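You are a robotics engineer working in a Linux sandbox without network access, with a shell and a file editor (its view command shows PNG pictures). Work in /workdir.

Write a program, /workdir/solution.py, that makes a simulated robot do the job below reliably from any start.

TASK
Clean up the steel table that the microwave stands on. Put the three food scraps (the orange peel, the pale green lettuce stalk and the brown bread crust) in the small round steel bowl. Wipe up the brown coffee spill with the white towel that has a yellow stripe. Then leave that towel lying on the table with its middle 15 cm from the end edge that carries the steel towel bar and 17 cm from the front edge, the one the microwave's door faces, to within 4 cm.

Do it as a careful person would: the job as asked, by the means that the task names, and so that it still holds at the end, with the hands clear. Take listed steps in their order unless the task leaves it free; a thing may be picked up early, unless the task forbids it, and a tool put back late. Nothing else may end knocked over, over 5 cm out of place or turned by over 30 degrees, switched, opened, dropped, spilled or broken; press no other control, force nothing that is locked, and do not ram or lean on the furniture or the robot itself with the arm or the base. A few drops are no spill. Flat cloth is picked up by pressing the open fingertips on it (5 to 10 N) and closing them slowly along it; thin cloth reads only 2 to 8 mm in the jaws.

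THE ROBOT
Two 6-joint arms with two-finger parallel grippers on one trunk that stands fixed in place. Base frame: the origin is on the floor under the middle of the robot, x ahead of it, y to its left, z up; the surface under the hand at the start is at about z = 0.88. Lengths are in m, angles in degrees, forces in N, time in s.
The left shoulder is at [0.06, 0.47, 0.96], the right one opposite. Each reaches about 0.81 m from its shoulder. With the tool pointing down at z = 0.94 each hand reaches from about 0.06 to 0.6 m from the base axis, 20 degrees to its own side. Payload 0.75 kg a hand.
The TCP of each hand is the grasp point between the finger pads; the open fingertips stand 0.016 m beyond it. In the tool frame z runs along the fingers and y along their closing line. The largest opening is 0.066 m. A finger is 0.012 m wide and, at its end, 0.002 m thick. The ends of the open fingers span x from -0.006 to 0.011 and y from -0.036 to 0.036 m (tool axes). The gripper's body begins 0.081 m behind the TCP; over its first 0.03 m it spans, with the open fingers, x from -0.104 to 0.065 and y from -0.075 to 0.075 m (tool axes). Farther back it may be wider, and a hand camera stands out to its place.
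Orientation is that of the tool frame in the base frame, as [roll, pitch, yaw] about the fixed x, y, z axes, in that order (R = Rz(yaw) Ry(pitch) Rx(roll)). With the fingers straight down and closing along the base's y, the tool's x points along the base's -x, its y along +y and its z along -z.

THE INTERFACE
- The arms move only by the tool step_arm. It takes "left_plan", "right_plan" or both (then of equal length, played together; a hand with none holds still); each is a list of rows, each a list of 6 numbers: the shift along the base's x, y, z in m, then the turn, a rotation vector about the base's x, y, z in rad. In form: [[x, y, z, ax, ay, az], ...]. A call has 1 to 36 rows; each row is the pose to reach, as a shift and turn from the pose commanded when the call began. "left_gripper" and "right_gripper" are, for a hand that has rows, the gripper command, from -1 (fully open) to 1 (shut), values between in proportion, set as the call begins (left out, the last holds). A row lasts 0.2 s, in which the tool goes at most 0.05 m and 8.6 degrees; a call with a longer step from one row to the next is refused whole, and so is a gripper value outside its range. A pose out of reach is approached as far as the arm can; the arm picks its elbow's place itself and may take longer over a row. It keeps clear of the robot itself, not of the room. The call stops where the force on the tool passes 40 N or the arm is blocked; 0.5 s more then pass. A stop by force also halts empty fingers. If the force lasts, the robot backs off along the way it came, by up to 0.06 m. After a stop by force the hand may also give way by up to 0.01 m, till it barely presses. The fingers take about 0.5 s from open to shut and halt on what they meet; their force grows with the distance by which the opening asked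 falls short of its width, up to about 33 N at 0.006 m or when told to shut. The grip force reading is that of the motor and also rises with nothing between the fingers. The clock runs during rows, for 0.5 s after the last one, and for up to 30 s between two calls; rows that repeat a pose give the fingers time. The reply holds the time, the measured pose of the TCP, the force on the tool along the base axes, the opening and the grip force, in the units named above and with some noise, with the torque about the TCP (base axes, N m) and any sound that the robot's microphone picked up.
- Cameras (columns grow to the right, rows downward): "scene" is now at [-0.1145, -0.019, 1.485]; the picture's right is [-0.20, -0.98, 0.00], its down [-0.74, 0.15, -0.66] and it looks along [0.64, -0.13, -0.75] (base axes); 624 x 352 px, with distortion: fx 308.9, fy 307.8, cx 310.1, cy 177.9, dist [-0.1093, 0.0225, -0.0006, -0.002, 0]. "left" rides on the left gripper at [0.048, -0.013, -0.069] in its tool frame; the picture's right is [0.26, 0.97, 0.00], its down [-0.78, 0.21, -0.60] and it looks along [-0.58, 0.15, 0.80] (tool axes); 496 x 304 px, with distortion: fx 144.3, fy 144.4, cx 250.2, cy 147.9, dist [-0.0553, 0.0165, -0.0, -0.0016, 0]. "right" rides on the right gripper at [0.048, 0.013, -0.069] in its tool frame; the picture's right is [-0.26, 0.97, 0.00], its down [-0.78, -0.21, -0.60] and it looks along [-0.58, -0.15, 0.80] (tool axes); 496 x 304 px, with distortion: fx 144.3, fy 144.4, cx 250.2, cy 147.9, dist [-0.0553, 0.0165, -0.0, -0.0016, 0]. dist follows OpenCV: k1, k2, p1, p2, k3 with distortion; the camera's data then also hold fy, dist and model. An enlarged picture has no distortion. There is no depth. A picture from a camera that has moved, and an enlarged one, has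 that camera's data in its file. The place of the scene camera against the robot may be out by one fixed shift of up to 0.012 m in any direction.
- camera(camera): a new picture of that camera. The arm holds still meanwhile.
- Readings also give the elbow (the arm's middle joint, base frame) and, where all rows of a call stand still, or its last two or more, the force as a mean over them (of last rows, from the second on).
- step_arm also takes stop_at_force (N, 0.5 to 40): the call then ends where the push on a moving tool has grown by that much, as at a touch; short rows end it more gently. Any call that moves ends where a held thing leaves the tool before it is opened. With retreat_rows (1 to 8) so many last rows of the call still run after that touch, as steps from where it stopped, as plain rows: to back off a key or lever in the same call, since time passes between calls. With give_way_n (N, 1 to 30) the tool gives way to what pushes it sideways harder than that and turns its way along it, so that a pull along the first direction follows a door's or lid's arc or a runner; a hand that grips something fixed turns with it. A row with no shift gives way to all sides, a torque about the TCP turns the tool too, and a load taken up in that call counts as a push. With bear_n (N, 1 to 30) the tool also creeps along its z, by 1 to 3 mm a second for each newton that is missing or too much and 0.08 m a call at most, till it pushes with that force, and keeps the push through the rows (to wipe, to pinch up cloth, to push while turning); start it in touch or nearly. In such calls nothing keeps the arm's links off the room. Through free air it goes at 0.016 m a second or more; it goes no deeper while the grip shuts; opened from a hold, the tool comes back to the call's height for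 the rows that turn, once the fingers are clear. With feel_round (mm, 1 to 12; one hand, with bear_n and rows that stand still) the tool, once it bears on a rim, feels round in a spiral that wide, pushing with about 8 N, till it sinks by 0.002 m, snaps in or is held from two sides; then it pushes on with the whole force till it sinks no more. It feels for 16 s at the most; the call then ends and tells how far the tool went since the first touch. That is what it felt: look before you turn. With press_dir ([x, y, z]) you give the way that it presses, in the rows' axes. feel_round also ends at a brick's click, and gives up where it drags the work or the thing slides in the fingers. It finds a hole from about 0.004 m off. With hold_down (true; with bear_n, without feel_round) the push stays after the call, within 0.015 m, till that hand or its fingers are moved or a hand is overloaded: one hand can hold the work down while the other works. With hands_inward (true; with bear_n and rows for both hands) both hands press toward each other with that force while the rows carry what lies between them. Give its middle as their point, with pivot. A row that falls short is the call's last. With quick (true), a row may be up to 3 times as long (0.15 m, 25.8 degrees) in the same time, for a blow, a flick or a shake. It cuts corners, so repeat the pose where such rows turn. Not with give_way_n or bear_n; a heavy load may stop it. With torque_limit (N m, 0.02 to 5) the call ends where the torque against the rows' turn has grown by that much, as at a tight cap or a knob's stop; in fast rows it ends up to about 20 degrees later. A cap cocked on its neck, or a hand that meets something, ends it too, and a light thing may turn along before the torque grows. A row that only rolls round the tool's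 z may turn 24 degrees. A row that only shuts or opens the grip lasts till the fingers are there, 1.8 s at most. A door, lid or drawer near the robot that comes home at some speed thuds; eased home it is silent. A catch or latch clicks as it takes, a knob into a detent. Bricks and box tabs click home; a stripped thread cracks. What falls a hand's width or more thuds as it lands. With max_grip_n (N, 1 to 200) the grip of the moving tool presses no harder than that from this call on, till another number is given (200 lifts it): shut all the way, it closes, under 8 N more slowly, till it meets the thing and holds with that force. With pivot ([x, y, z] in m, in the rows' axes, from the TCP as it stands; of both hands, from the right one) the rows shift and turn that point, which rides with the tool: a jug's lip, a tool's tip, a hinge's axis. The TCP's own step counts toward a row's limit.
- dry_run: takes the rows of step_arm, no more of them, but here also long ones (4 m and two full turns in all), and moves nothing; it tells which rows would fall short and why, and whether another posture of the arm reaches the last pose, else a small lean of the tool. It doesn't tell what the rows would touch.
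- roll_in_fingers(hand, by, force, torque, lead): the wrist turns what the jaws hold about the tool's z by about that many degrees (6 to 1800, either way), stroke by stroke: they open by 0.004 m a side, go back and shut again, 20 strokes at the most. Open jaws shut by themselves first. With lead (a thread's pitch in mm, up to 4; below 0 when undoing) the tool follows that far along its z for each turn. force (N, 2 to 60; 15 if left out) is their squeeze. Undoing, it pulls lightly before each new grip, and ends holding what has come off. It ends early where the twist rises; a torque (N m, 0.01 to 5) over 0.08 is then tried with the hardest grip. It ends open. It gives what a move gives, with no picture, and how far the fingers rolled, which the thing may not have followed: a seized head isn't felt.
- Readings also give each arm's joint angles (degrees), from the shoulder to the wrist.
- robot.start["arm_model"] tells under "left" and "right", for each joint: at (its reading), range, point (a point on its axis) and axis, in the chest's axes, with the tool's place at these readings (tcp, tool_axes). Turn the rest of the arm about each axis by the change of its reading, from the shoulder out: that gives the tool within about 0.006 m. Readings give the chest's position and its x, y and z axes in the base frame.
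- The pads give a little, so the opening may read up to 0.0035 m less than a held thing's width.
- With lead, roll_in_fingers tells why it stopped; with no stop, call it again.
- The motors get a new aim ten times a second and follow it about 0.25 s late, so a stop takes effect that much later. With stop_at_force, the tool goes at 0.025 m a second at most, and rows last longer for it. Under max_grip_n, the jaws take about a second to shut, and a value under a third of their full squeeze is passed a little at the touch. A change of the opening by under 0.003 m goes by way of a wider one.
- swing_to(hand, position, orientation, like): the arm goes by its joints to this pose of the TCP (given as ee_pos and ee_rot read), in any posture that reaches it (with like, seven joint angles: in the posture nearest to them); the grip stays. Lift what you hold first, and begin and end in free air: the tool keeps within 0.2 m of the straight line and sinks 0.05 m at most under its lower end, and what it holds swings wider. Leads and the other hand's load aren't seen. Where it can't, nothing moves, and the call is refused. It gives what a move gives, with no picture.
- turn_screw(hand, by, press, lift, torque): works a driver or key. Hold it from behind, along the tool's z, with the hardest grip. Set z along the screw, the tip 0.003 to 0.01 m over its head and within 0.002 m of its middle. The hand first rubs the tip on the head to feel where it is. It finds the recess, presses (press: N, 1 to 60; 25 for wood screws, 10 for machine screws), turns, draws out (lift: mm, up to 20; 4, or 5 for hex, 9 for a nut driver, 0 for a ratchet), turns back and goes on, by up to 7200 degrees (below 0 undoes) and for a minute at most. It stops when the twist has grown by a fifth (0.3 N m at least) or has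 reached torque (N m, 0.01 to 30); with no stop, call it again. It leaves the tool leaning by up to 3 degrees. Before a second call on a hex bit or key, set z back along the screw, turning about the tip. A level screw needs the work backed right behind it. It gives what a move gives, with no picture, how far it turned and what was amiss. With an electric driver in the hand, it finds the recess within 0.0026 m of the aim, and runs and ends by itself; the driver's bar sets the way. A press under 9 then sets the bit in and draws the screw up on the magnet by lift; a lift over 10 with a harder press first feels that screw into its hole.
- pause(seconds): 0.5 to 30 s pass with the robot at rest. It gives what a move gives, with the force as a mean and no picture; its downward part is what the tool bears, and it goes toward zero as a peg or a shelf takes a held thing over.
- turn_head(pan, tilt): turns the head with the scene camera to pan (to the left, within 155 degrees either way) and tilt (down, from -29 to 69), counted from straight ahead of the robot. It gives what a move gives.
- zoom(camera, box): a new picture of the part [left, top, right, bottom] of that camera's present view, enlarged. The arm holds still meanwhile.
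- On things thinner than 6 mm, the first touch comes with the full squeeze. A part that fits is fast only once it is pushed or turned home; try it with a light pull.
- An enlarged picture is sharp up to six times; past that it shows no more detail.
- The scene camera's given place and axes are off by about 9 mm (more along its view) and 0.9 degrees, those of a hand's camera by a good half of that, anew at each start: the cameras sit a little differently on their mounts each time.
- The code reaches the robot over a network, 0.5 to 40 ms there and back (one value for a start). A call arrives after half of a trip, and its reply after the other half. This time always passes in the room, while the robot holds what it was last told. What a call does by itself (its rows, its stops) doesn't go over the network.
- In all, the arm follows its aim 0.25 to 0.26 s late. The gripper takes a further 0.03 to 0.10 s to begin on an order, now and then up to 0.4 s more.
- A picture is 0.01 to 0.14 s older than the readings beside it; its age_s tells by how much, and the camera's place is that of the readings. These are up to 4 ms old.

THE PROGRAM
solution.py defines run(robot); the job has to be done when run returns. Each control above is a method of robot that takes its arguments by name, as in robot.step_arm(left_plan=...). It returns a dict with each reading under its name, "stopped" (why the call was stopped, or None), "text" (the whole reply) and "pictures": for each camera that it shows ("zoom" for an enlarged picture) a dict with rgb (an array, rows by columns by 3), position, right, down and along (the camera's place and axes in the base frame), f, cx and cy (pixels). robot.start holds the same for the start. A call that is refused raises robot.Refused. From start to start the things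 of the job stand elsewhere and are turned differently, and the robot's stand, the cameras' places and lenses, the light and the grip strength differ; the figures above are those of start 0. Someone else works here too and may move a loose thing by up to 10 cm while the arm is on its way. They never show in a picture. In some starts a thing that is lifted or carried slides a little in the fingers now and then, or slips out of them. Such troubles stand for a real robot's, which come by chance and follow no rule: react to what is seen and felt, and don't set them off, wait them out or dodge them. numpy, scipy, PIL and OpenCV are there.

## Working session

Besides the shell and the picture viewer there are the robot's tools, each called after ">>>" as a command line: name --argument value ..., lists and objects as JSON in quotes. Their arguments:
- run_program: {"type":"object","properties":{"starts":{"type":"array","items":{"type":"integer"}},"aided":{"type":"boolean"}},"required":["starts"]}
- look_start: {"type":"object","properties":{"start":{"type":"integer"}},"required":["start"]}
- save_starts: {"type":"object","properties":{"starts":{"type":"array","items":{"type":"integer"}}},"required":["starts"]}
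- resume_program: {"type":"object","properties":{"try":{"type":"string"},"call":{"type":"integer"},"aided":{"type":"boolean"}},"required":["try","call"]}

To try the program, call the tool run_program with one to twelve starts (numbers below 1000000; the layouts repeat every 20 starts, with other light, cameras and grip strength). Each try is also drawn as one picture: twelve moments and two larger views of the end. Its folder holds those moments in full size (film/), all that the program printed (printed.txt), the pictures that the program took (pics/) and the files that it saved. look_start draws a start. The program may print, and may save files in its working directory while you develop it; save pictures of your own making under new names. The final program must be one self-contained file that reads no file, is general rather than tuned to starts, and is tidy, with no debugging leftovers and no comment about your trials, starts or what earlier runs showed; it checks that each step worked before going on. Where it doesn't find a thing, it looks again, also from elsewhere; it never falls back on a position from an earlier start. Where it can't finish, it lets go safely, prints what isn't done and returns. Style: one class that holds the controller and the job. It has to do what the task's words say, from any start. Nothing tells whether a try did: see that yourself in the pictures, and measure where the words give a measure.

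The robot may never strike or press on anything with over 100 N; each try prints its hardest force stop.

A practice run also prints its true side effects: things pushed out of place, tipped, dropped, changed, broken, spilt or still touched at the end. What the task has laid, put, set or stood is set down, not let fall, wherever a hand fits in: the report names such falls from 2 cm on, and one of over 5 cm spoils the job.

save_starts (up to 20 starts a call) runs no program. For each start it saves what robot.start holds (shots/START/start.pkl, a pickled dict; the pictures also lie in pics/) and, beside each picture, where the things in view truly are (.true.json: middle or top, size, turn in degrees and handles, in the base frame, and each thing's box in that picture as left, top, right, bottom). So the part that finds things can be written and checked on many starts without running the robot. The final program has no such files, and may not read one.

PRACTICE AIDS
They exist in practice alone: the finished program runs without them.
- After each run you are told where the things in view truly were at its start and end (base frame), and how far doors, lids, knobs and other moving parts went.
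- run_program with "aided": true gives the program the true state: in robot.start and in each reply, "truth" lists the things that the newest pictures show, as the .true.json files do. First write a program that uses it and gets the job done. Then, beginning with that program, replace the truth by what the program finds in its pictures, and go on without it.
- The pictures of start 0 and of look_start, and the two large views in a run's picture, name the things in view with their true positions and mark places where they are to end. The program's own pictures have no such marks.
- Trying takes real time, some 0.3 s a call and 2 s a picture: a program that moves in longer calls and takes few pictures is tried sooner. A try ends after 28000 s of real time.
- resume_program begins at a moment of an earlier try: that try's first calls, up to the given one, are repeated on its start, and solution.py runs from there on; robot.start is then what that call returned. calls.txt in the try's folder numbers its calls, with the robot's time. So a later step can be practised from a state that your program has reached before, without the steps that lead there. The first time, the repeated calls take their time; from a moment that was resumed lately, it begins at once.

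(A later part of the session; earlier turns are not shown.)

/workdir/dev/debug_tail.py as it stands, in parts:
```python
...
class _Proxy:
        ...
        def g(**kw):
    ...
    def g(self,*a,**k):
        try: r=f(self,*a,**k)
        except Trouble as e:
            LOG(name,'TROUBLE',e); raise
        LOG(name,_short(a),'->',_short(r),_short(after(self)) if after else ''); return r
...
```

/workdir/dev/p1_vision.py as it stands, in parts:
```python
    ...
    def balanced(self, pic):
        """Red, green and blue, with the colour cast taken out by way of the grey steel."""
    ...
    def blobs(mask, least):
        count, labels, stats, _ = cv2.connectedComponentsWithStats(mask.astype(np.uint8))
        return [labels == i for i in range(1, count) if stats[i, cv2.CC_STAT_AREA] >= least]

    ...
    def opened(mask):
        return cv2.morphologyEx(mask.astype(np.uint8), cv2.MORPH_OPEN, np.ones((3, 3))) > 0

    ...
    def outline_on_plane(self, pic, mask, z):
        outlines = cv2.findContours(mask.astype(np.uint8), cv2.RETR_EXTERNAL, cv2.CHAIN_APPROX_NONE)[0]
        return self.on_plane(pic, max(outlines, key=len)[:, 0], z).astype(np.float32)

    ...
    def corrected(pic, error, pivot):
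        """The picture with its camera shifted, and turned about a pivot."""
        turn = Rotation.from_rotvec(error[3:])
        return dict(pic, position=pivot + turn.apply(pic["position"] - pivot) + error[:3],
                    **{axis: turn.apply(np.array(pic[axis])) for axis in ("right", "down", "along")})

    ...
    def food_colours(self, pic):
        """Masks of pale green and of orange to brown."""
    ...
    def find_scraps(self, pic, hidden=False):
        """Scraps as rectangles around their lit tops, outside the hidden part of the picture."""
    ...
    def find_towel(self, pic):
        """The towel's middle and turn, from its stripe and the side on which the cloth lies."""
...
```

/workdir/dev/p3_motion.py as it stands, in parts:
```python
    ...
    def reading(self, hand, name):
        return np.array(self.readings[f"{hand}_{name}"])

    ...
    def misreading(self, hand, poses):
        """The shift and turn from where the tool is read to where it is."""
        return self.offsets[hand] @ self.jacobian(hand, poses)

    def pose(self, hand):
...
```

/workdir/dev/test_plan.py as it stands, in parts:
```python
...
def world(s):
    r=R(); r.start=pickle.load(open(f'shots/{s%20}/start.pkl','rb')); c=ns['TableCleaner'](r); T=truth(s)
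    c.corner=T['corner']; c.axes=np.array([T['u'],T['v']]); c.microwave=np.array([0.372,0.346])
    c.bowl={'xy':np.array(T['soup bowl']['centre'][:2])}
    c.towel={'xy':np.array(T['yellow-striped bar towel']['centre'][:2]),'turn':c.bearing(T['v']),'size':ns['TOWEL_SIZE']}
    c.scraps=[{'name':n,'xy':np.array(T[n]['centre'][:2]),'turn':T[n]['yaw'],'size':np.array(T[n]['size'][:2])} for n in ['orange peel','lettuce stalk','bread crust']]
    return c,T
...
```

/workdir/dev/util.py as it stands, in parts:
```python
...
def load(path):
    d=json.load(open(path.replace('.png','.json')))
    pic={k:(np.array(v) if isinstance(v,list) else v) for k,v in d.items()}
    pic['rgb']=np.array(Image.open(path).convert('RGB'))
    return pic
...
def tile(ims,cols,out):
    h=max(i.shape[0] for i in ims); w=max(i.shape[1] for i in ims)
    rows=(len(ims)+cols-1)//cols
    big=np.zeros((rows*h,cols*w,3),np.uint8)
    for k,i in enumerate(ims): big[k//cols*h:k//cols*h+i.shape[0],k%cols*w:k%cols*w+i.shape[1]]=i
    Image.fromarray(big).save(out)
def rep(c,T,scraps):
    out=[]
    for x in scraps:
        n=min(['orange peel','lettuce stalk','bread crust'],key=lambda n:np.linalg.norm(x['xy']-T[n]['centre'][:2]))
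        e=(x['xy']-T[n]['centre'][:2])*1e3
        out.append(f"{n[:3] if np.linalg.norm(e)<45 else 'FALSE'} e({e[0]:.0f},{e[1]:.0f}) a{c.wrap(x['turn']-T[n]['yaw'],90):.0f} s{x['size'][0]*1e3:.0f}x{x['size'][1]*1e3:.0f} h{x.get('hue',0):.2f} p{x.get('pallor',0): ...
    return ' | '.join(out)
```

View /tmp/a.png

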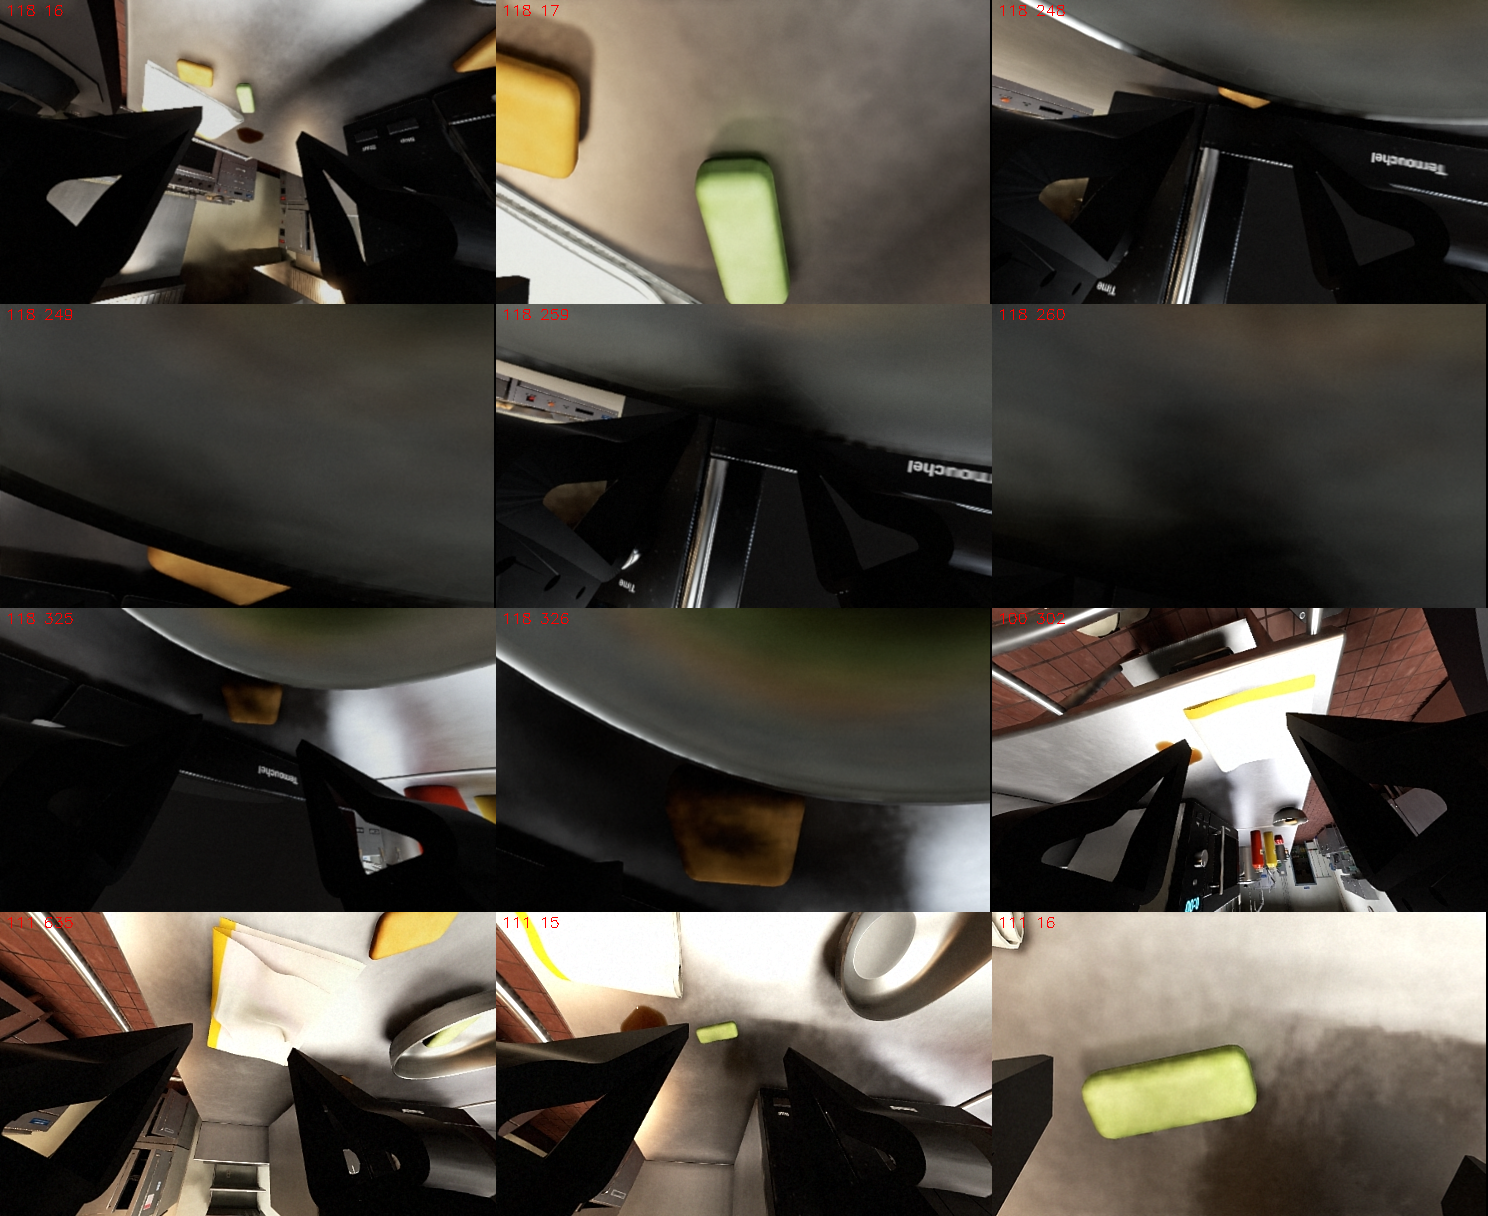

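```bash
cd /workdir && sed -n 28,44p runs/020_start118/log.txt | cut -c1-330; python3 - <<'EOF'
import sys; sys.path.insert(0,'dev')
from test_plan import *
c,T=world(18)
c.offsets['left']=np.radians([0.4,0,0,-1.2,3.3,2.0])
import re
line=[l for l in open('runs/020_start118/log.txt') if l.startswith('  #15 ')][0]
m=re.findall(r'\[([^\]]*)\]',line); c.readings=dict(c.readings,left_ee_pos=eval(m[1]),left_ee_rot=eval(m[2]))
print(c.pose('left'))
for n in (16,17):
    pic=load(glob.glob(f'runs/020_start118/c{n:03d}_*.png')[0]); q=c.corrected(pic,c.misreading('left',c.pose('left')),c.reading('left','ee_pos'))
    print(rep(c,T,c.find_scraps(pic)),'||',rep(c,T,c.find_scraps(q)), [x['xy'] for x in c.find_scraps(q)])
c,T=world(0); pic=load('runs/020_start100/c302_right.png'); r,g,b=c.balanced(pic)
print([(r[y,x],g[y,x],b[y,x]) for x,y in[(220,101),(260,90),(300,78)]], pic['rgb'][[101,90,78],[220,260,300]])
print(c.find_towel(pic))
EOF
```

```text
   find_bowl [0.4564, 0.03] 0.48 -> [[0.3764, 0.104], 0.7417]
survey ['fn'] -> [{'xy': [0.5144, 0.079], 'turn': 145.3331, 'size': [0.0404, 0.0399], 'whole': True}, {'xy': [0.3835, -0.1639], 'turn': 137.2764, 'size': [0.0612, 0.0243], 'whole': True}, {'xy': [0.2991, -0.1774], 'turn': 24.8661, 'size': [0.0498, 0.035], 'whole': True}] [{'xy': [0.3764, 0.104]}, {'xy': [0.3286, -0.2866], 'turn'
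choose_scrap [] -> [{'xy': [0.3835, -0.1639], 'turn': 137.2764, 'size': [0.0612, 0.0243], 'whole': True}, 'left', True] 
  #13 t18.5 l n2 d[0. 0. 0.] {'left_gripper': -1.0} [0.1455, 0.7092, 1.1646] [179.9, -1.3, -110.2] F [3.3, 4.0, 1.2] w 0.066 0.0  
  #14 t26.3 l n36 d[ 177. -742. -109.]  [0.3183, -0.0343, 1.0534] [178.3, 27.7, 117.8] F [-8.5, 17.9, -6.1] w 0.066 0.0  
  #15 t27.3 l n2 d[ 27. -54. -23.]  [0.3454, -0.0873, 1.0296] [178.5, 32.8, 117.8] F [-10.5, 21.6, -6.4] w 0.066 0.2  
travel ['left', [0.3381, -0.0749, 1.02, -62.9542, 30.0]] -> None 
  #16 camera {'camera': 'left'}
      truth [('orange', [0.322, -0.192, 0.887], 24.0), ('soup b', [0.4, 0.09, 0.906], 85.0), ('lettuc', [0.406, -0.179, 0.888], -43.0), ('bread ', [0.539, 0.063, 0.889], 55.0), ('yellow', [0.348, -0.297, 0.884], None)]
calibrate ['left', 'pic', [0.3358, -0.0809, 1.0238, -62.87, 29.4684]] -> None {'left': [0.4, -1.2, 3.3, 2.0], 'right': [-0.1, 3.3, -1.2, 2.0]}
  #17 zoom {'camera': 'left', 'box': [208, 52, 283, 111]}
      truth [('orange', [0.322, -0.192, 0.887], 24.0), ('soup b', [0.4, 0.09, 0.906], 85.0), ('lettuc', [0.406, -0.179, 0.888], -43.0), ('bread ', [0.539, 0.063, 0.889], 55.0), ('yellow', [0.348, -0.297, 0.884], None)]
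check_scrap TROUBLE a scrap is no longer where it was
pick_up TROUBLE a scrap is no longer where it was
free_hand ['left'] -> None 
  #18 t35.4 l n36 d[-178.  798.  133.]  [0.1752, 0.7101, 1.1664] [178.1, 3.2, -114.3] F [5.4, 10.6, 12.3] w 0.066 0.1  
  #19 t36.2 l n1 d[-23.  10.   0.]  [0.1504, 0.7207, 1.1666] [178.1, 3.3, -108.7] F [5.3, 12.0, 11.2] w 0.066 0.1  
[  0.341  -0.078   1.024 -62.889  29.51 ]
ora e(2,-22) a2 s54x41 h0.00 p0.00 f0.00 || ora e(-11,6) a1 s51x37 h0.00 p0.00 f0.00 [array([ 0.311, -0.186])]
ora e(13,-15) a1 s40x26 h0.00 p0.00 f0.00 cut || ora e(0,12) a-0 s35x24 h0.00 p0.00 f0.00 cut [array([ 0.322, -0.18 ])]
[(np.float32(247.88849), np.float32(243.85333), np.float32(100.67039)), (np.float32(247.54613), np.float32(254.09593), np.float32(113.49862)), (np.float32(248.72948), np.float32(255.36179), np.float32(128.2397))] [[255 243  98]
 [255 255 109]
 [255 255 127]]
None
```

```bash
cd /workdir && python3 - <<'EOF'
import sys; sys.path.insert(0,'dev')
from test_plan import *
c,T=world(18)
c.offsets['left']=np.radians([0.4,0,0,-1.2,3.3,2.0])
import re
line=[l for l in open('runs/020_start118/log.txt') if l.startswith('  #15 ')][0]
m=re.findall(r'\[([^\]]*)\]',line); c.readings=dict(c.readings,left_ee_pos=eval(m[1]),left_ee_rot=eval(m[2]))
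ims=[]
for n in (16,17):
    pic=load(glob.glob(f'runs/020_start118/c{n:03d}_*.png')[0]); q=c.corrected(pic,c.misreading('left',c.pose('left')),c.reading('left','ee_pos'))
    g,w=c.food_colours(q); im=pic['rgb'].copy(); im[g]=(0,255,0); im[w]=(255,0,0); ims.append(im)
    for blob in c.blobs(c.opened(g),20):
        o=c.outline_on_plane(q,blob,0.893); print(n,blob.sum(),cv2.minAreaRect(o))
    print(q['position'],q['rgb'].shape)
tile(ims,2,'/tmp/a.png')
EOF
```

```text
16 494 ((0.3111265003681183, -0.18881213665008545), (0.04317479953169823, 0.03015804849565029), 23.370983123779297)
16 167 ((0.3914477527141571, -0.16079363226890564), (0.0254412479698658, 0.05809905007481575), 71.59235382080078)
[ 0.294 -0.017  1.06 ] (304, 496, 3)
17 27 ((0.3236907720565796, -0.1678505390882492), (0.0019021367188543081, 0.0008942405693233013), 44.82880401611328)
17 105 ((0.3687470257282257, -0.1434461772441864), (0.00930975005030632, 0.0012227370170876384), 40.992164611816406)
17 6061 ((0.3902919888496399, -0.16926951706409454), (0.025935739278793335, 0.06424544006586075), 48.06733703613281)
[ 0.295 -0.018  1.059] (305, 496, 3)
```

```bash
cd /workdir && python3 - <<'EOF'
import sys; sys.path.insert(0,'dev')
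from test_plan import *
c,T=world(18)
c.offsets['left']=np.radians([0.4,0,0,-1.2,3.3,2.0])
import re
line=[l for l in open('runs/020_start118/log.txt') if l.startswith('  #15 ')][0]
m=re.findall(r'\[([^\]]*)\]',line); c.readings=dict(c.readings,left_ee_pos=eval(m[1]),left_ee_rot=eval(m[2]))
ims=[]
for n in (16,17):
    pic=load(glob.glob(f'runs/020_start118/c{n:03d}_*.png')[0]); q=c.corrected(pic,c.misreading('left',c.pose('left')),c.reading('left','ee_pos'))
    g,w=c.food_colours(q); im=pic['rgb'].copy(); im[g]=(0,255,0); im[w]=(255,0,0); ims.append(im)
    red,green,blue=c.balanced(q)
    for nm,mask in (('both',g|w),('g',g)):
      for blob in c.blobs(c.opened(mask),40):
        top=c.opened(blob&(green>0.62*np.percentile(green[blob],75)))
        o=c.outline_on_plane(q,top,0.893); r=cv2.minAreaRect(o); print(n,nm,top.sum(),np.round(r[0],3),np.round(r[1],3),cv2.contourArea(o)/r[1][0]/r[1][1],np.median(blue[top]/(green[top]+1)))
tile(ims,2,'/tmp/a.png')
EOF
```

```text
16 both 549 [0.523 0.05 ] [0.038 0.016] 0.5993557194473474 0.579904
16 both 656 [ 0.311 -0.186] [0.049 0.035] 0.8764176210423635 0.6407287
16 both 80 [ 0.372 -0.155] [0.024 0.009] 0.5971787164840372 0.73602635
16 g 494 [ 0.311 -0.189] [0.043 0.03 ] 0.871843579197354 0.6489324
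16 g 80 [ 0.372 -0.155] [0.024 0.009] 0.5971787164840372 0.73602635
17 both 7437 [ 0.322 -0.18 ] [0.022 0.033] 0.9160960216501604 0.5238392
17 both 93 [ 0.368 -0.144] [0.007 0.001] 0.9865360064247748 0.709983
17 both 3873 [ 0.392 -0.172] [0.023 0.058] 0.37800824298162256 0.7472794
17 g 93 [ 0.368 -0.144] [0.007 0.001] 0.9865360064247748 0.709983
17 g 3873 [ 0.392 -0.172] [0.023 0.058] 0.37800824298162256 0.7472794
```

View /tmp/a.png

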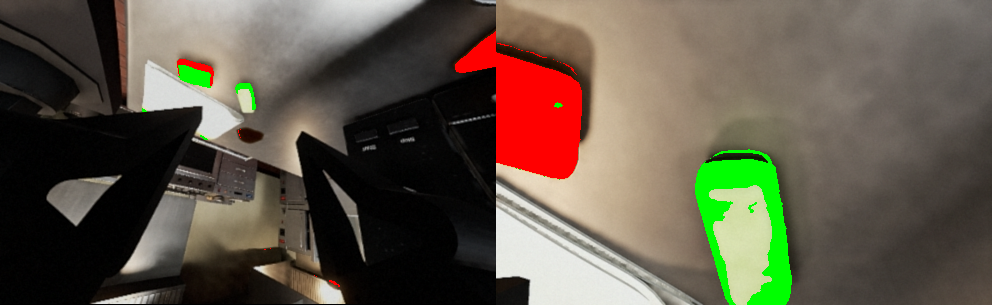

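```bash
cd /workdir && python3 - <<'EOF'
import sys; sys.path.insert(0,'dev')
from test_plan import *
c,T=world(18)
for n,(x,y) in ((16,(246,100)),(17,(245,240))):
    pic=load(glob.glob(f'runs/020_start118/c{n:03d}_*.png')[0]); r,g,b=c.balanced(pic)
    print(pic['rgb'][y,x],r[y,x],g[y,x],b[y,x])
EOF
ls runs | tr '\n' ' '; ls runs/020_start118 | head -8; ls runs/*/c*_left.png runs/*/c*_right.png | wc -l;  ls runs/*/c*_zoom.png | wc -l; ls shots | wc -l; grep -m1 -A0 "truth" runs/020_start118/log.txt | cut -c1-100; cat shots/0/pics/000_left.true.json | head -c 700; nproc
```

```text
[217 219 193] 203.58426 217.30035 204.96068
[212 219 171] 194.53954 220.11415 191.9055
002_start1 003_start0 004_start2 005_start2 006_start2 007_start2 008_start2 009_start17 010_start0 010_start1 010_start10 010_start11 010_start3 010_start4 010_start5 010_start6 010_start7 010_start8 011_start0 011_start2 012_start0 012_start3 012_start5 013_start0 013_start2 014_start0 014_start2 014_start4 015_start0 015_start1 015_start17 015_start5 016_start0 016_start1 016_start17 016_start5 017_start100 017_start104 017_start111 017_start118 018_start100 018_start104 018_start111 018_start118 019_start100 019_start104 019_start111 019_start118 020_start100 020_start104 020_start111 020_start118 c004_scene.json
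c004_scene.png
c006_scene.json
c006_scene.png
c007_zoom.json
c007_zoom.png
c008_left.json
c008_left.png
427
931
20
      truth [('orange', [0.322, -0.192, 0.887], 24.0), ('soup b', [0.4, 0.09, 0.906], 85.0), ('lettu
{"time_s": 0.0, "things": [{"name": "orange peel", "centre": [0.47, -0.028, 0.887], "size": [0.05, 0.034, 0.014], "yaw": 31.0, "tilt": 0, "foot_top_z": [0.88, 0.894], "box": [184, 143, 195, 156]}, {"name": "soup bowl", "centre": [0.718, 0.151, 0.906], "size": [0.14, 0.136, 0.051], "yaw": 8.0, "tilt": 0, "foot_top_z": [0.88, 0.931], "box": [211, 208, 253, 237]}, {"name": "lettuce stalk", "centre": [0.639, -0.181, 0.888], "size": [0.06, 0.024, 0.016], "yaw": -2.0, "tilt": 0, "foot_top_z": [0.88, 0.896]}, {"name": "bread crust", "centre": [0.602, -0.088, 0.889], "size": [0.04, 0.04, 0.018], "yaw": -134.0, "tilt": 0, "foot_top_z": [0.88, 0.898]}, {"name": "yellow-striped bar towel", "centre": [02
```

```bash
cd /workdir && awk '/^  #/{n=substr($1,2)+0} n>=240&&n<=335' runs/020_start118/log.txt | grep -v -E "find_bowl|^calibrate|^survey|find_towel|bear_n" | sed -E "s/, 'size': \[[0-9., ]*\], 'whole': (True|False)//g; s/ -> None//; s/'xy': //g; s/'turn': //g; s/truth.*\('bread ', (\[[^]]*\], [-0-9.]*).*/   bread \1/" | uniq | cut -c1-170 | grep -v -E "#[0-9]+ (zoom|camera)" | uniq
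```

```text
         bread [0.539, 0.063, 0.889], 55.0
choose_scrap [] -> [{[0.5277, 0.0749], 56.8823}, 'left', True] 
  #243 t378.2 l n2 d[0. 0. 0.] {'left_gripper': -1.0} [0.1496, 0.7217, 1.1694] [176.9, 4.7, -108.3] F [5.2, 8.6, 10.6] w 0.066 0.0  
  #244 t385.9 l n35 d[ 328. -655. -194.]  [0.4742, 0.0695, 0.9725] [-177.6, 50.6, 167.2] F [-9.4, 13.5, -0.3] w 0.066 0.0  
travel ['left', [0.4788, 0.0899, 0.9639, -13.1177, 48.0], {[0.5277, 0.0749], 56.8823}] 
         bread [0.539, 0.063, 0.889], 55.0
check_scrap ['left', {[0.5307, 0.0671], 56.8823}] [0.0163, -0.0122]
  #247 t388.1 l n6 d[ 36. -14. -33.]  [0.5078, 0.0535, 0.9399] [-175.3, 50.2, 168.0] F [-11.9, 14.0, 0.7] w 0.066 0.0  
         bread [0.539, 0.063, 0.889], 55.0
check_scrap TROUBLE a scrap is no longer where it was
pick_up TROUBLE a scrap is no longer where it was
free_hand ['left'] 
  #250 t395.9 l n35 d[-363.  667.  223.]  [0.1513, 0.7195, 1.166] [178.4, 2.1, -108.2] F [4.8, 10.2, 9.1] w 0.066 0.1  
         bread [0.539, 0.063, 0.889], 55.0
choose_scrap [] -> [{[0.5308, 0.0672], 56.8813}, 'left', True] 
  #254 t397.9 l n2 d[0. 0. 0.] {'left_gripper': -1.0} [0.1501, 0.7197, 1.1659] [178.4, 2.1, -107.9] F [4.9, 7.5, 8.5] w 0.066 0.0  
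  #255 t405.6 l n35 d[ 336. -662. -191.]  [0.4817, 0.0607, 0.9738] [-177.1, 54.2, 162.1] F [-9.8, 13.2, 1.5] w 0.066 0.1  
travel ['left', [0.4888, 0.0809, 0.9635, -18.1187, 52.0], {[0.5308, 0.0672], 56.8813}] 
         bread [0.539, 0.064, 0.889], 55.0
         bread [0.53, 0.091, 0.889], 55.0
check_scrap ['left', {[0.5319, 0.0662], 56.8813}] [0.0174, -0.0132]
  #258 t407.9 l n6 d[ 35. -11. -36.]  [0.5158, 0.048, 0.9348] [-175.8, 54.0, 162.8] F [-11.9, 11.6, 2.5] w 0.066 0.0  
         bread [0.514, 0.142, 0.889], 54.0
check_scrap TROUBLE a scrap is no longer where it was
pick_up TROUBLE a scrap is no longer where it was
free_hand ['left'] 
  #261 t415.9 l n36 d[-371.  672.  228.]  [0.1519, 0.7203, 1.1684] [178.5, 2.0, -108.3] F [5.3, 10.8, 11.5] w 0.066 0.0  
         bread [0.514, 0.142, 0.889], 54.0
choose_scrap [] -> [{[0.5069, 0.1455], 144.6575}, 'left', True] 
  #265 t418.0 l n2 d[0. 0. 0.] {'left_gripper': -1.0} [0.1507, 0.7209, 1.1682] [178.6, 2.1, -108.1] F [5.1, 8.5, 8.3] w 0.066 0.1  
  #266 t425.5 l n33 d[ 338. -540. -203.]  [0.4795, 0.1775, 0.9614] [178.5, 47.1, 120.4] F [-12.3, 6.5, 0.1] w 0.066 0.0  
  #267 t426.4 l n2 d[9. 3. 6.]  [0.4905, 0.1798, 0.9679] [177.6, 48.0, 120.0] F [-14.3, 5.1, -1.0] w 0.066 0.0  
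travel ['left', [0.4823, 0.1845, 0.9639, -60.3425, 48.0], {[0.5069, 0.1455], 144.6575}] 
         bread [0.514, 0.142, 0.889], 54.0
check_scrap ['left', {[0.5074, 0.146], 146.0753}] [0.0179, -0.0126]
  #270 t428.6 l n5 d[ 12. -27. -34.]  [0.5021, 0.1554, 0.9348] [178.6, 47.9, 121.9] F [-12.4, 7.9, 1.5] w 0.066 0.0  
         bread [0.514, 0.142, 0.889], 54.0
check_scrap ['left', {[0.5077, 0.1456], 145.9685}] [0.0181, -0.0131]
sink ['left', [0.4993, 0.1554, 0.8989, -58.9247, 48.0]] -> 0.0028 
  #281 t441.7 l n7 d[0. 0. 0.] {'max_grip_n': 5, 'left_gripper': 1.0} [0.501, 0.1531, 0.896] [178.2, 48.4, 121.9] F [-0.9, 1.0, 5.4] w 0.0417 4.2  
  #282 t442.9 l n3 d[ 7. -4. 46.]  [0.5048, 0.1517, 0.9172] [177.9, 48.7, 121.8] F [-1.2, -1.3, -8.1] w 0.0417 4.0  
  #283 t444.4 l n5 d[-27.  34.  35.]  [0.4835, 0.181, 0.9627] [178.6, 47.9, 122.2] F [14.3, -7.4, -3.9] w 0.0417 4.0  
pick_up ['left', {[0.5077, 0.1456], 145.9685}] 
  #284 t446.9 l n7 d[-122.  -63.   26.]  [0.3604, 0.1209, 0.9861] [179.4, 31.0, 131.4] F [-0.1, 0.6, -10.3] w 0.0417 3.5  
travel ['left', [0.3564, 0.1312, 0.98, -48.5416, 28.0]] 
         bread [0.375, 0.12, 0.966], 49.0
check_bowl [] -> True {[0.3965, 0.089]}
  #286 t448.5 l n5 d[ 32. -40. -19.]  [0.3908, 0.0832, 0.9812] [180.0, 31.2, 132.1] F [-10.4, 13.1, -5.2] w 0.0417 3.7  
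ABOVE left [0.3893, 0.0942, 0.9762, -48.5628, 28.1731] [0.3965, 0.089]
         bread [0.406, 0.082, 0.962], 50.0
sink ['left', [0.3895, 0.0937, 0.915, -48.5416, 28.0]] -> 0.0239 
put_in_bowl TROUBLE the scrap touched something above the bowl
  #301 t468.1 l n4 d[ 3. -3. 56.]  [0.3923, 0.0813, 0.9736] [179.7, 31.1, 132.1] F [-1.1, 0.5, -9.7] w 0.0404 2.4  
  #302 t469.0 l n2 d[-0.  0.  9.]  [0.3923, 0.0812, 0.9815] [179.7, 31.1, 132.1] F [-0.7, 0.3, -9.5] w 0.0404 3.1  
  #303 t471.2 l n7 d[ 90. 104. -38.]  [0.4846, 0.1817, 0.9692] [179.1, 48.5, 122.6] F [1.5, -3.1, 5.0] w 0.0404 3.6  
travel ['left', [0.482, 0.184, 0.9639, -58.9247, 48.0]] 
  #304 t472.8 l n5 d[ 24. -32. -31.]  [0.5041, 0.1544, 0.9321] [178.7, 48.0, 121.9] F [-12.2, 8.5, 2.5] w 0.0404 2.6  
sink ['left', [0.4993, 0.1554, 0.8989, -58.9247, 48.0]] -> 0.002 
  #313 t483.1 l n3 d[0. 0. 0.] {'left_gripper': -0.83} [0.5015, 0.1528, 0.8972] [178.1, 48.7, 121.3] F [0.2, 0.2, 4.3] w 0.0605 0.0  
  #314 t484.3 l n3 d[ 7. -4. 49.]  [0.5054, 0.1511, 0.9205] [178.1, 48.7, 121.9] F [-0.9, 1.2, -8.8] w 0.0605 0.0  
  #315 t485.6 l n4 d[-27.  34.  32.]  [0.4834, 0.1806, 0.9618] [178.9, 47.8, 121.8] F [13.3, -8.2, -4.9] w 0.0605 0.0  
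set_down ['left', [0.4993, 0.1554, 0.8989, -58.9247, 48.0]] 
free_hand ['left'] 
  #316 t492.6 l n32 d[-333.  534.  195.]  [0.1518, 0.7211, 1.1719] [176.8, 2.5, -109.0] F [5.2, 11.5, 11.1] w 0.0605 0.1  
         bread [0.516, 0.134, 0.889], 34.0
choose_scrap [] -> [{[0.5108, 0.1378], 123.887}, 'left', True] 
  #320 t495.0 l n2 d[0. 0. 0.] {'left_gripper': -1.0} [0.1509, 0.7215, 1.1715] [176.8, 2.5, -108.8] F [6.1, 10.1, 11.6] w 0.066 0.0  
  #321 t502.8 l n35 d[ 333. -615. -199.]  [0.4816, 0.1038, 0.9688] [-177.4, 35.2, -160.7] F [-12.5, 17.6, -4.8] w 0.066 0.1  
travel ['left', [0.4786, 0.1254, 0.9644, 18.887, 32.0], {[0.5108, 0.1378], 123.887}] 
         bread [0.516, 0.134, 0.889], 34.0
check_scrap ['left', {[0.5146, 0.1419], 123.887}] [0.0219, -0.009]
  #324 t504.9 l n5 d[ 22.  22. -39.]  [0.5033, 0.1233, 0.9362] [-176.6, 34.1, -159.7] F [3.0, -3.2, 6.1] w 0.066 0.0  
         bread [0.516, 0.134, 0.889], 34.0
check_scrap TROUBLE a scrap is no longer where it was
pick_up TROUBLE a scrap is no longer where it was
free_hand ['left'] 
  #327 t512.6 l n34 d[-354.  591.  237.]  [0.1533, 0.7201, 1.1713] [179.6, 1.0, -108.5] F [4.5, 11.4, 10.3] w 0.066 0.1  
         bread [0.516, 0.134, 0.889], 34.0
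choose_scrap [] -> [{[0.5148, 0.1419], 123.058}, 'left', True] 
  #331 t514.8 l n2 d[0. 0. 0.] {'left_gripper': -1.0} [0.1526, 0.7202, 1.1712] [179.5, 0.9, -108.3] F [3.5, 6.4, 1.9] w 0.066 0.0  
  #332 t522.3 l n33 d[ 345. -537. -205.]  [0.4884, 0.1791, 0.9631] [178.4, 46.6, 118.6] F [-12.5, 4.1, -0.5] w 0.066 0.1  
travel ['left', [0.4897, 0.187, 0.9639, -61.942, 48.0], {[0.5148, 0.1419], 123.058}] 
         bread [0.516, 0.134, 0.889], 34.0
check_scrap ['left', {[0.5092, 0.1388], 125.5611}] [0.0164, -0.0121]
  #335 t525.0 l n2 d[0. 0. 0.] {'left_gripper': -0.76} [0.4916, 0.1795, 0.9629] [178.3, 47.1, 118.6] F [-13.0, 6.2, 0.2] w 0.0601 0.0  
```

```bash
cd /workdir && awk 'NR>=612&&NR<=735' runs/020_start111/log.txt | grep -v -E "find_bowl|^calibrate|^survey|find_towel" | sed -E "s/, 'size': \[[0-9., ]*\], 'whole': (True|False)//g; s/ -> None//; s/'xy': //g; s/'turn': //g; s/truth.*\('bread ', (\[[^]]*\], [-0-9.]*).*/   bread \1/" | uniq | cut -c1-200 | grep -v -E "#[0-9]+ (zoom|camera)" | uniq | awk '/bear_n/{b=$0; k++; next} {if(k){print b, "(x" k ")"; k=0} print}'
```

```text
         bread [0.526, 0.568, 0.889], -102.0
check_scrap ['left', {[0.5253, 0.5622], 170.0437}] [0.0105, -0.0212]
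  #358 t491.1 l n7 d[ 59.  -6. -27.]  [0.5274, 0.5681, 0.9312] [176.5, 47.9, 174.1] F [-12.8, -2.1, 2.7] w 0.066 0.0  
         bread [0.526, 0.568, 0.889], -102.0
check_scrap ['left', {[0.5262, 0.5639], 169.912}] [0.0114, -0.0195]
  #370 t502.5 l n2 d[0. 0. 0.] {'bear_n': 2} [0.5262, 0.5645, 0.8962] [175.8, 48.6, 173.2] F [1.8, 0.6, 3.3] w 0.066 0.1   (x10)
sink ['left', [0.5259, 0.5632, 0.8989, -4.9563, 48.0]] -> 0.0021 
  #371 t506.2 l n7 d[0. 0. 0.] {'max_grip_n': 5, 'left_gripper': 1.0} [0.5248, 0.5647, 0.8942] [176.2, 48.5, 173.6] F [-1.2, 0.1, 3.7] w 0.0405 3.7  
  #372 t507.3 l n3 d[ 7.  3. 41.]  [0.5265, 0.5662, 0.9139] [177.0, 48.5, 174.6] F [0.7, -1.4, -6.0] w 0.0405 4.1  
  #373 t509.6 l n5 d[-39.  -0.  40.]  [0.4932, 0.5678, 0.9622] [176.4, 47.3, 173.1] F [-1.1, -0.7, -0.2] w 0.0247 0.1 STOP stopped in row 5 (left hand): the held thing left the tool; the commanded p 
pick_up TROUBLE the left hand was stopped (stopped in row 5 (left hand): the held thing left the tool; the commanded pose is now the measured one)
  #374 t510.8 l n3 d[ 3.  1. 28.]  [0.496, 0.5696, 0.9764] [176.4, 47.3, 173.3] F [0.8, -0.6, -9.2] w 0.0024 0.0  
  #375 t511.9 l n3 d[ -6.  -3. -30.]  [0.4924, 0.5665, 0.968] [176.5, 48.3, 173.0] F [1.7, 1.9, 6.3] w 0.0 22.0  
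travel ['left', [0.4926, 0.5661, 0.9639, -4.9563, 48.0]] 
  #376 t513.5 l n5 d[ 41.   1. -30.]  [0.5278, 0.5668, 0.931] [176.3, 47.5, 173.2] F [-12.8, -3.5, 4.0] w 0.0 21.7  
set_down TROUBLE the scrap slipped out of the fingers
free_hand TROUBLE the scrap slipped out of the fingers
  #377 t514.6 l n2 d[ 0.  0. 24.]  [0.5293, 0.5678, 0.9387] [177.0, 45.7, 173.8] F [0.8, -2.1, -8.9] w 0.0 21.5  
free_hand ['left'] 
  #378 t519.8 l n23 d[-388.  146.  227.]  [0.1492, 0.7188, 1.1826] [177.0, 3.0, -109.8] F [3.5, 5.5, 1.9] w 0.0 22.1  
         bread [0.505, 0.567, 0.889], -99.0
choose_scrap [] -> [{[0.5048, 0.5621], 171.3772}, 'left', True] 
  #382 t522.9 l n2 d[0. 0. 0.] {'left_gripper': -1.0} [0.1474, 0.7185, 1.1826] [177.1, 2.9, -109.4] F [2.8, 4.4, -0.5] w 0.0656 0.0  
  #383 t529.4 l n28 d[ 359. -211. -213.]  [0.501, 0.5049, 0.9704] [-176.7, 50.9, -109.2] F [-13.8, 6.0, -0.9] w 0.0656 0.1  
travel ['left', [0.4908, 0.5178, 0.9639, 71.3772, 48.0], {[0.5048, 0.5621], 171.3772}] 
         bread [0.505, 0.567, 0.889], -99.0
check_scrap ['left', {[0.4999, 0.574], 172.1451}] [0.0065, -0.0076]
  #386 t531.7 l n6 d[  4.  47. -39.]  [0.5076, 0.5483, 0.9362] [-176.2, 49.6, -107.8] F [1.9, -1.1, 6.3] w 0.0656 0.1  
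         bread [0.505, 0.567, 0.889], -99.0
check_scrap ['left', {[0.4998, 0.5762], 172.7742}] [0.0065, -0.0055]
  #397 t541.6 l n2 d[0. 0. 0.] {'bear_n': 2} [0.5107, 0.5525, 0.9028] [-176.4, 49.7, -107.9] F [4.0, -1.2, 5.7] w 0.0656 0.0   (x9)
sink ['left', [0.4967, 0.5634, 0.8989, 72.1451, 48.0]] -> 0.002 
  #398 t545.3 l n7 d[0. 0. 0.] {'max_grip_n': 5, 'left_gripper': 1.0} [0.5105, 0.5522, 0.9002] [-177.0, 49.4, -108.5] F [-7.8, 2.2, 3.2] w 0.0405 5.6  
  #399 t546.5 l n3 d[ 4.  0. 36.]  [0.5116, 0.5524, 0.9182] [-176.2, 49.7, -108.1] F [-1.0, 0.3, -11.0] w 0.0405 5.5  
  #400 t548.1 l n5 d[-13. -31.  48.]  [0.5004, 0.5222, 0.9673] [-176.0, 49.4, -107.7] F [1.2, 1.5, -9.8] w 0.0405 5.6  
pick_up ['left', {[0.4998, 0.5762], 172.7742}] 
  #401 t552.0 l n15 d[-214.   67.    0.]  [0.2912, 0.5894, 0.9848] [179.8, 26.6, -168.1] F [12.2, 5.8, 1.8] w 0.0405 5.6  
travel ['left', [0.2857, 0.5834, 0.98, 10.6922, 28.0]] 
         bread [0.295, 0.582, 0.972], -163.0
check_bowl [] -> True {[0.3388, 0.6041]}
  #403 t553.6 l n5 d[47.  6. -5.]  [0.3306, 0.593, 0.9787] [177.5, 30.3, -170.3] F [-11.0, -3.9, -2.4] w 0.0405 5.2  
  #404 t554.5 l n2 d[ 9.  3. -0.]  [0.3404, 0.5965, 0.9783] [177.3, 30.2, -170.4] F [-11.3, -4.3, -1.8] w 0.0405 5.5  
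ABOVE left [0.3341, 0.5921, 0.9752, 10.7964, 28.4391] [0.3388, 0.6041]
         bread [0.343, 0.592, 0.965], -163.0
  #419 t573.1 l n4 d[ 0. -0.  0.] {'bear_n': 2} [0.3416, 0.597, 0.9442] [176.7, 31.0, -170.9] F [0.2, 0.0, 8.8] w 0.0398 4.1   (x14)
sink ['left', [0.3348, 0.5927, 0.915, 10.6922, 28.0]] -> 0.0261 
put_in_bowl TROUBLE the scrap touched something above the bowl
  #420 t574.4 l n4 d[-0.  0. 33.]  [0.3376, 0.596, 0.9632] [178.0, 28.6, -169.8] F [1.5, 2.4, -11.1] w 0.0398 4.3  
  #421 t575.5 l n3 d[ 0.  0. 18.]  [0.3387, 0.5964, 0.9805] [177.5, 28.4, -170.0] F [1.7, 3.1, -11.2] w 0.0398 4.3  
  #422 t578.7 l n13 d[165. -76. -11.]  [0.5018, 0.5227, 0.9761] [-176.6, 51.4, -108.4] F [-12.8, 5.2, -1.2] w 0.0398 4.2  
travel ['left', [0.4864, 0.5316, 0.9639, 72.1451, 48.0]] 
  #423 t580.2 l n5 d[  4.  30. -45.]  [0.5091, 0.5511, 0.9369] [-176.8, 49.4, -108.3] F [3.2, -2.6, 6.7] w 0.0398 4.3  
  #432 t589.9 l n2 d[0. 0. 0.] {'bear_n': 2} [0.5113, 0.5522, 0.9033] [-176.3, 49.4, -108.0] F [0.8, -1.9, 5.8] w 0.0398 3.6   (x9)
sink ['left', [0.4967, 0.5634, 0.8989, 72.1451, 48.0]] -> 0.0025 
  #433 t591.2 l n3 d[0. 0. 0.] {'left_gripper': -0.81} [0.5113, 0.5524, 0.9029] [-176.2, 49.4, -107.9] F [-0.7, 1.4, 4.9] w 0.0598 0.0  
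  #434 t592.4 l n3 d[ 4.  0. 39.]  [0.512, 0.552, 0.922] [-177.0, 49.3, -108.8] F [-0.7, 0.5, -9.2] w 0.0598 0.2  
  #435 t593.3 l n2 d[-0.  0. 10.]  [0.5122, 0.5518, 0.9327] [-175.6, 49.5, -107.8] F [0.6, 0.6, -9.5] w 0.0598 0.0  
  #436 t594.7 l n4 d[-13. -31.  34.]  [0.4997, 0.5226, 0.9674] [-175.9, 49.5, -107.8] F [-0.5, 0.6, -10.5] w 0.0598 0.1  
set_down ['left', [0.4967, 0.5634, 0.8989, 72.1451, 48.0]] 
```

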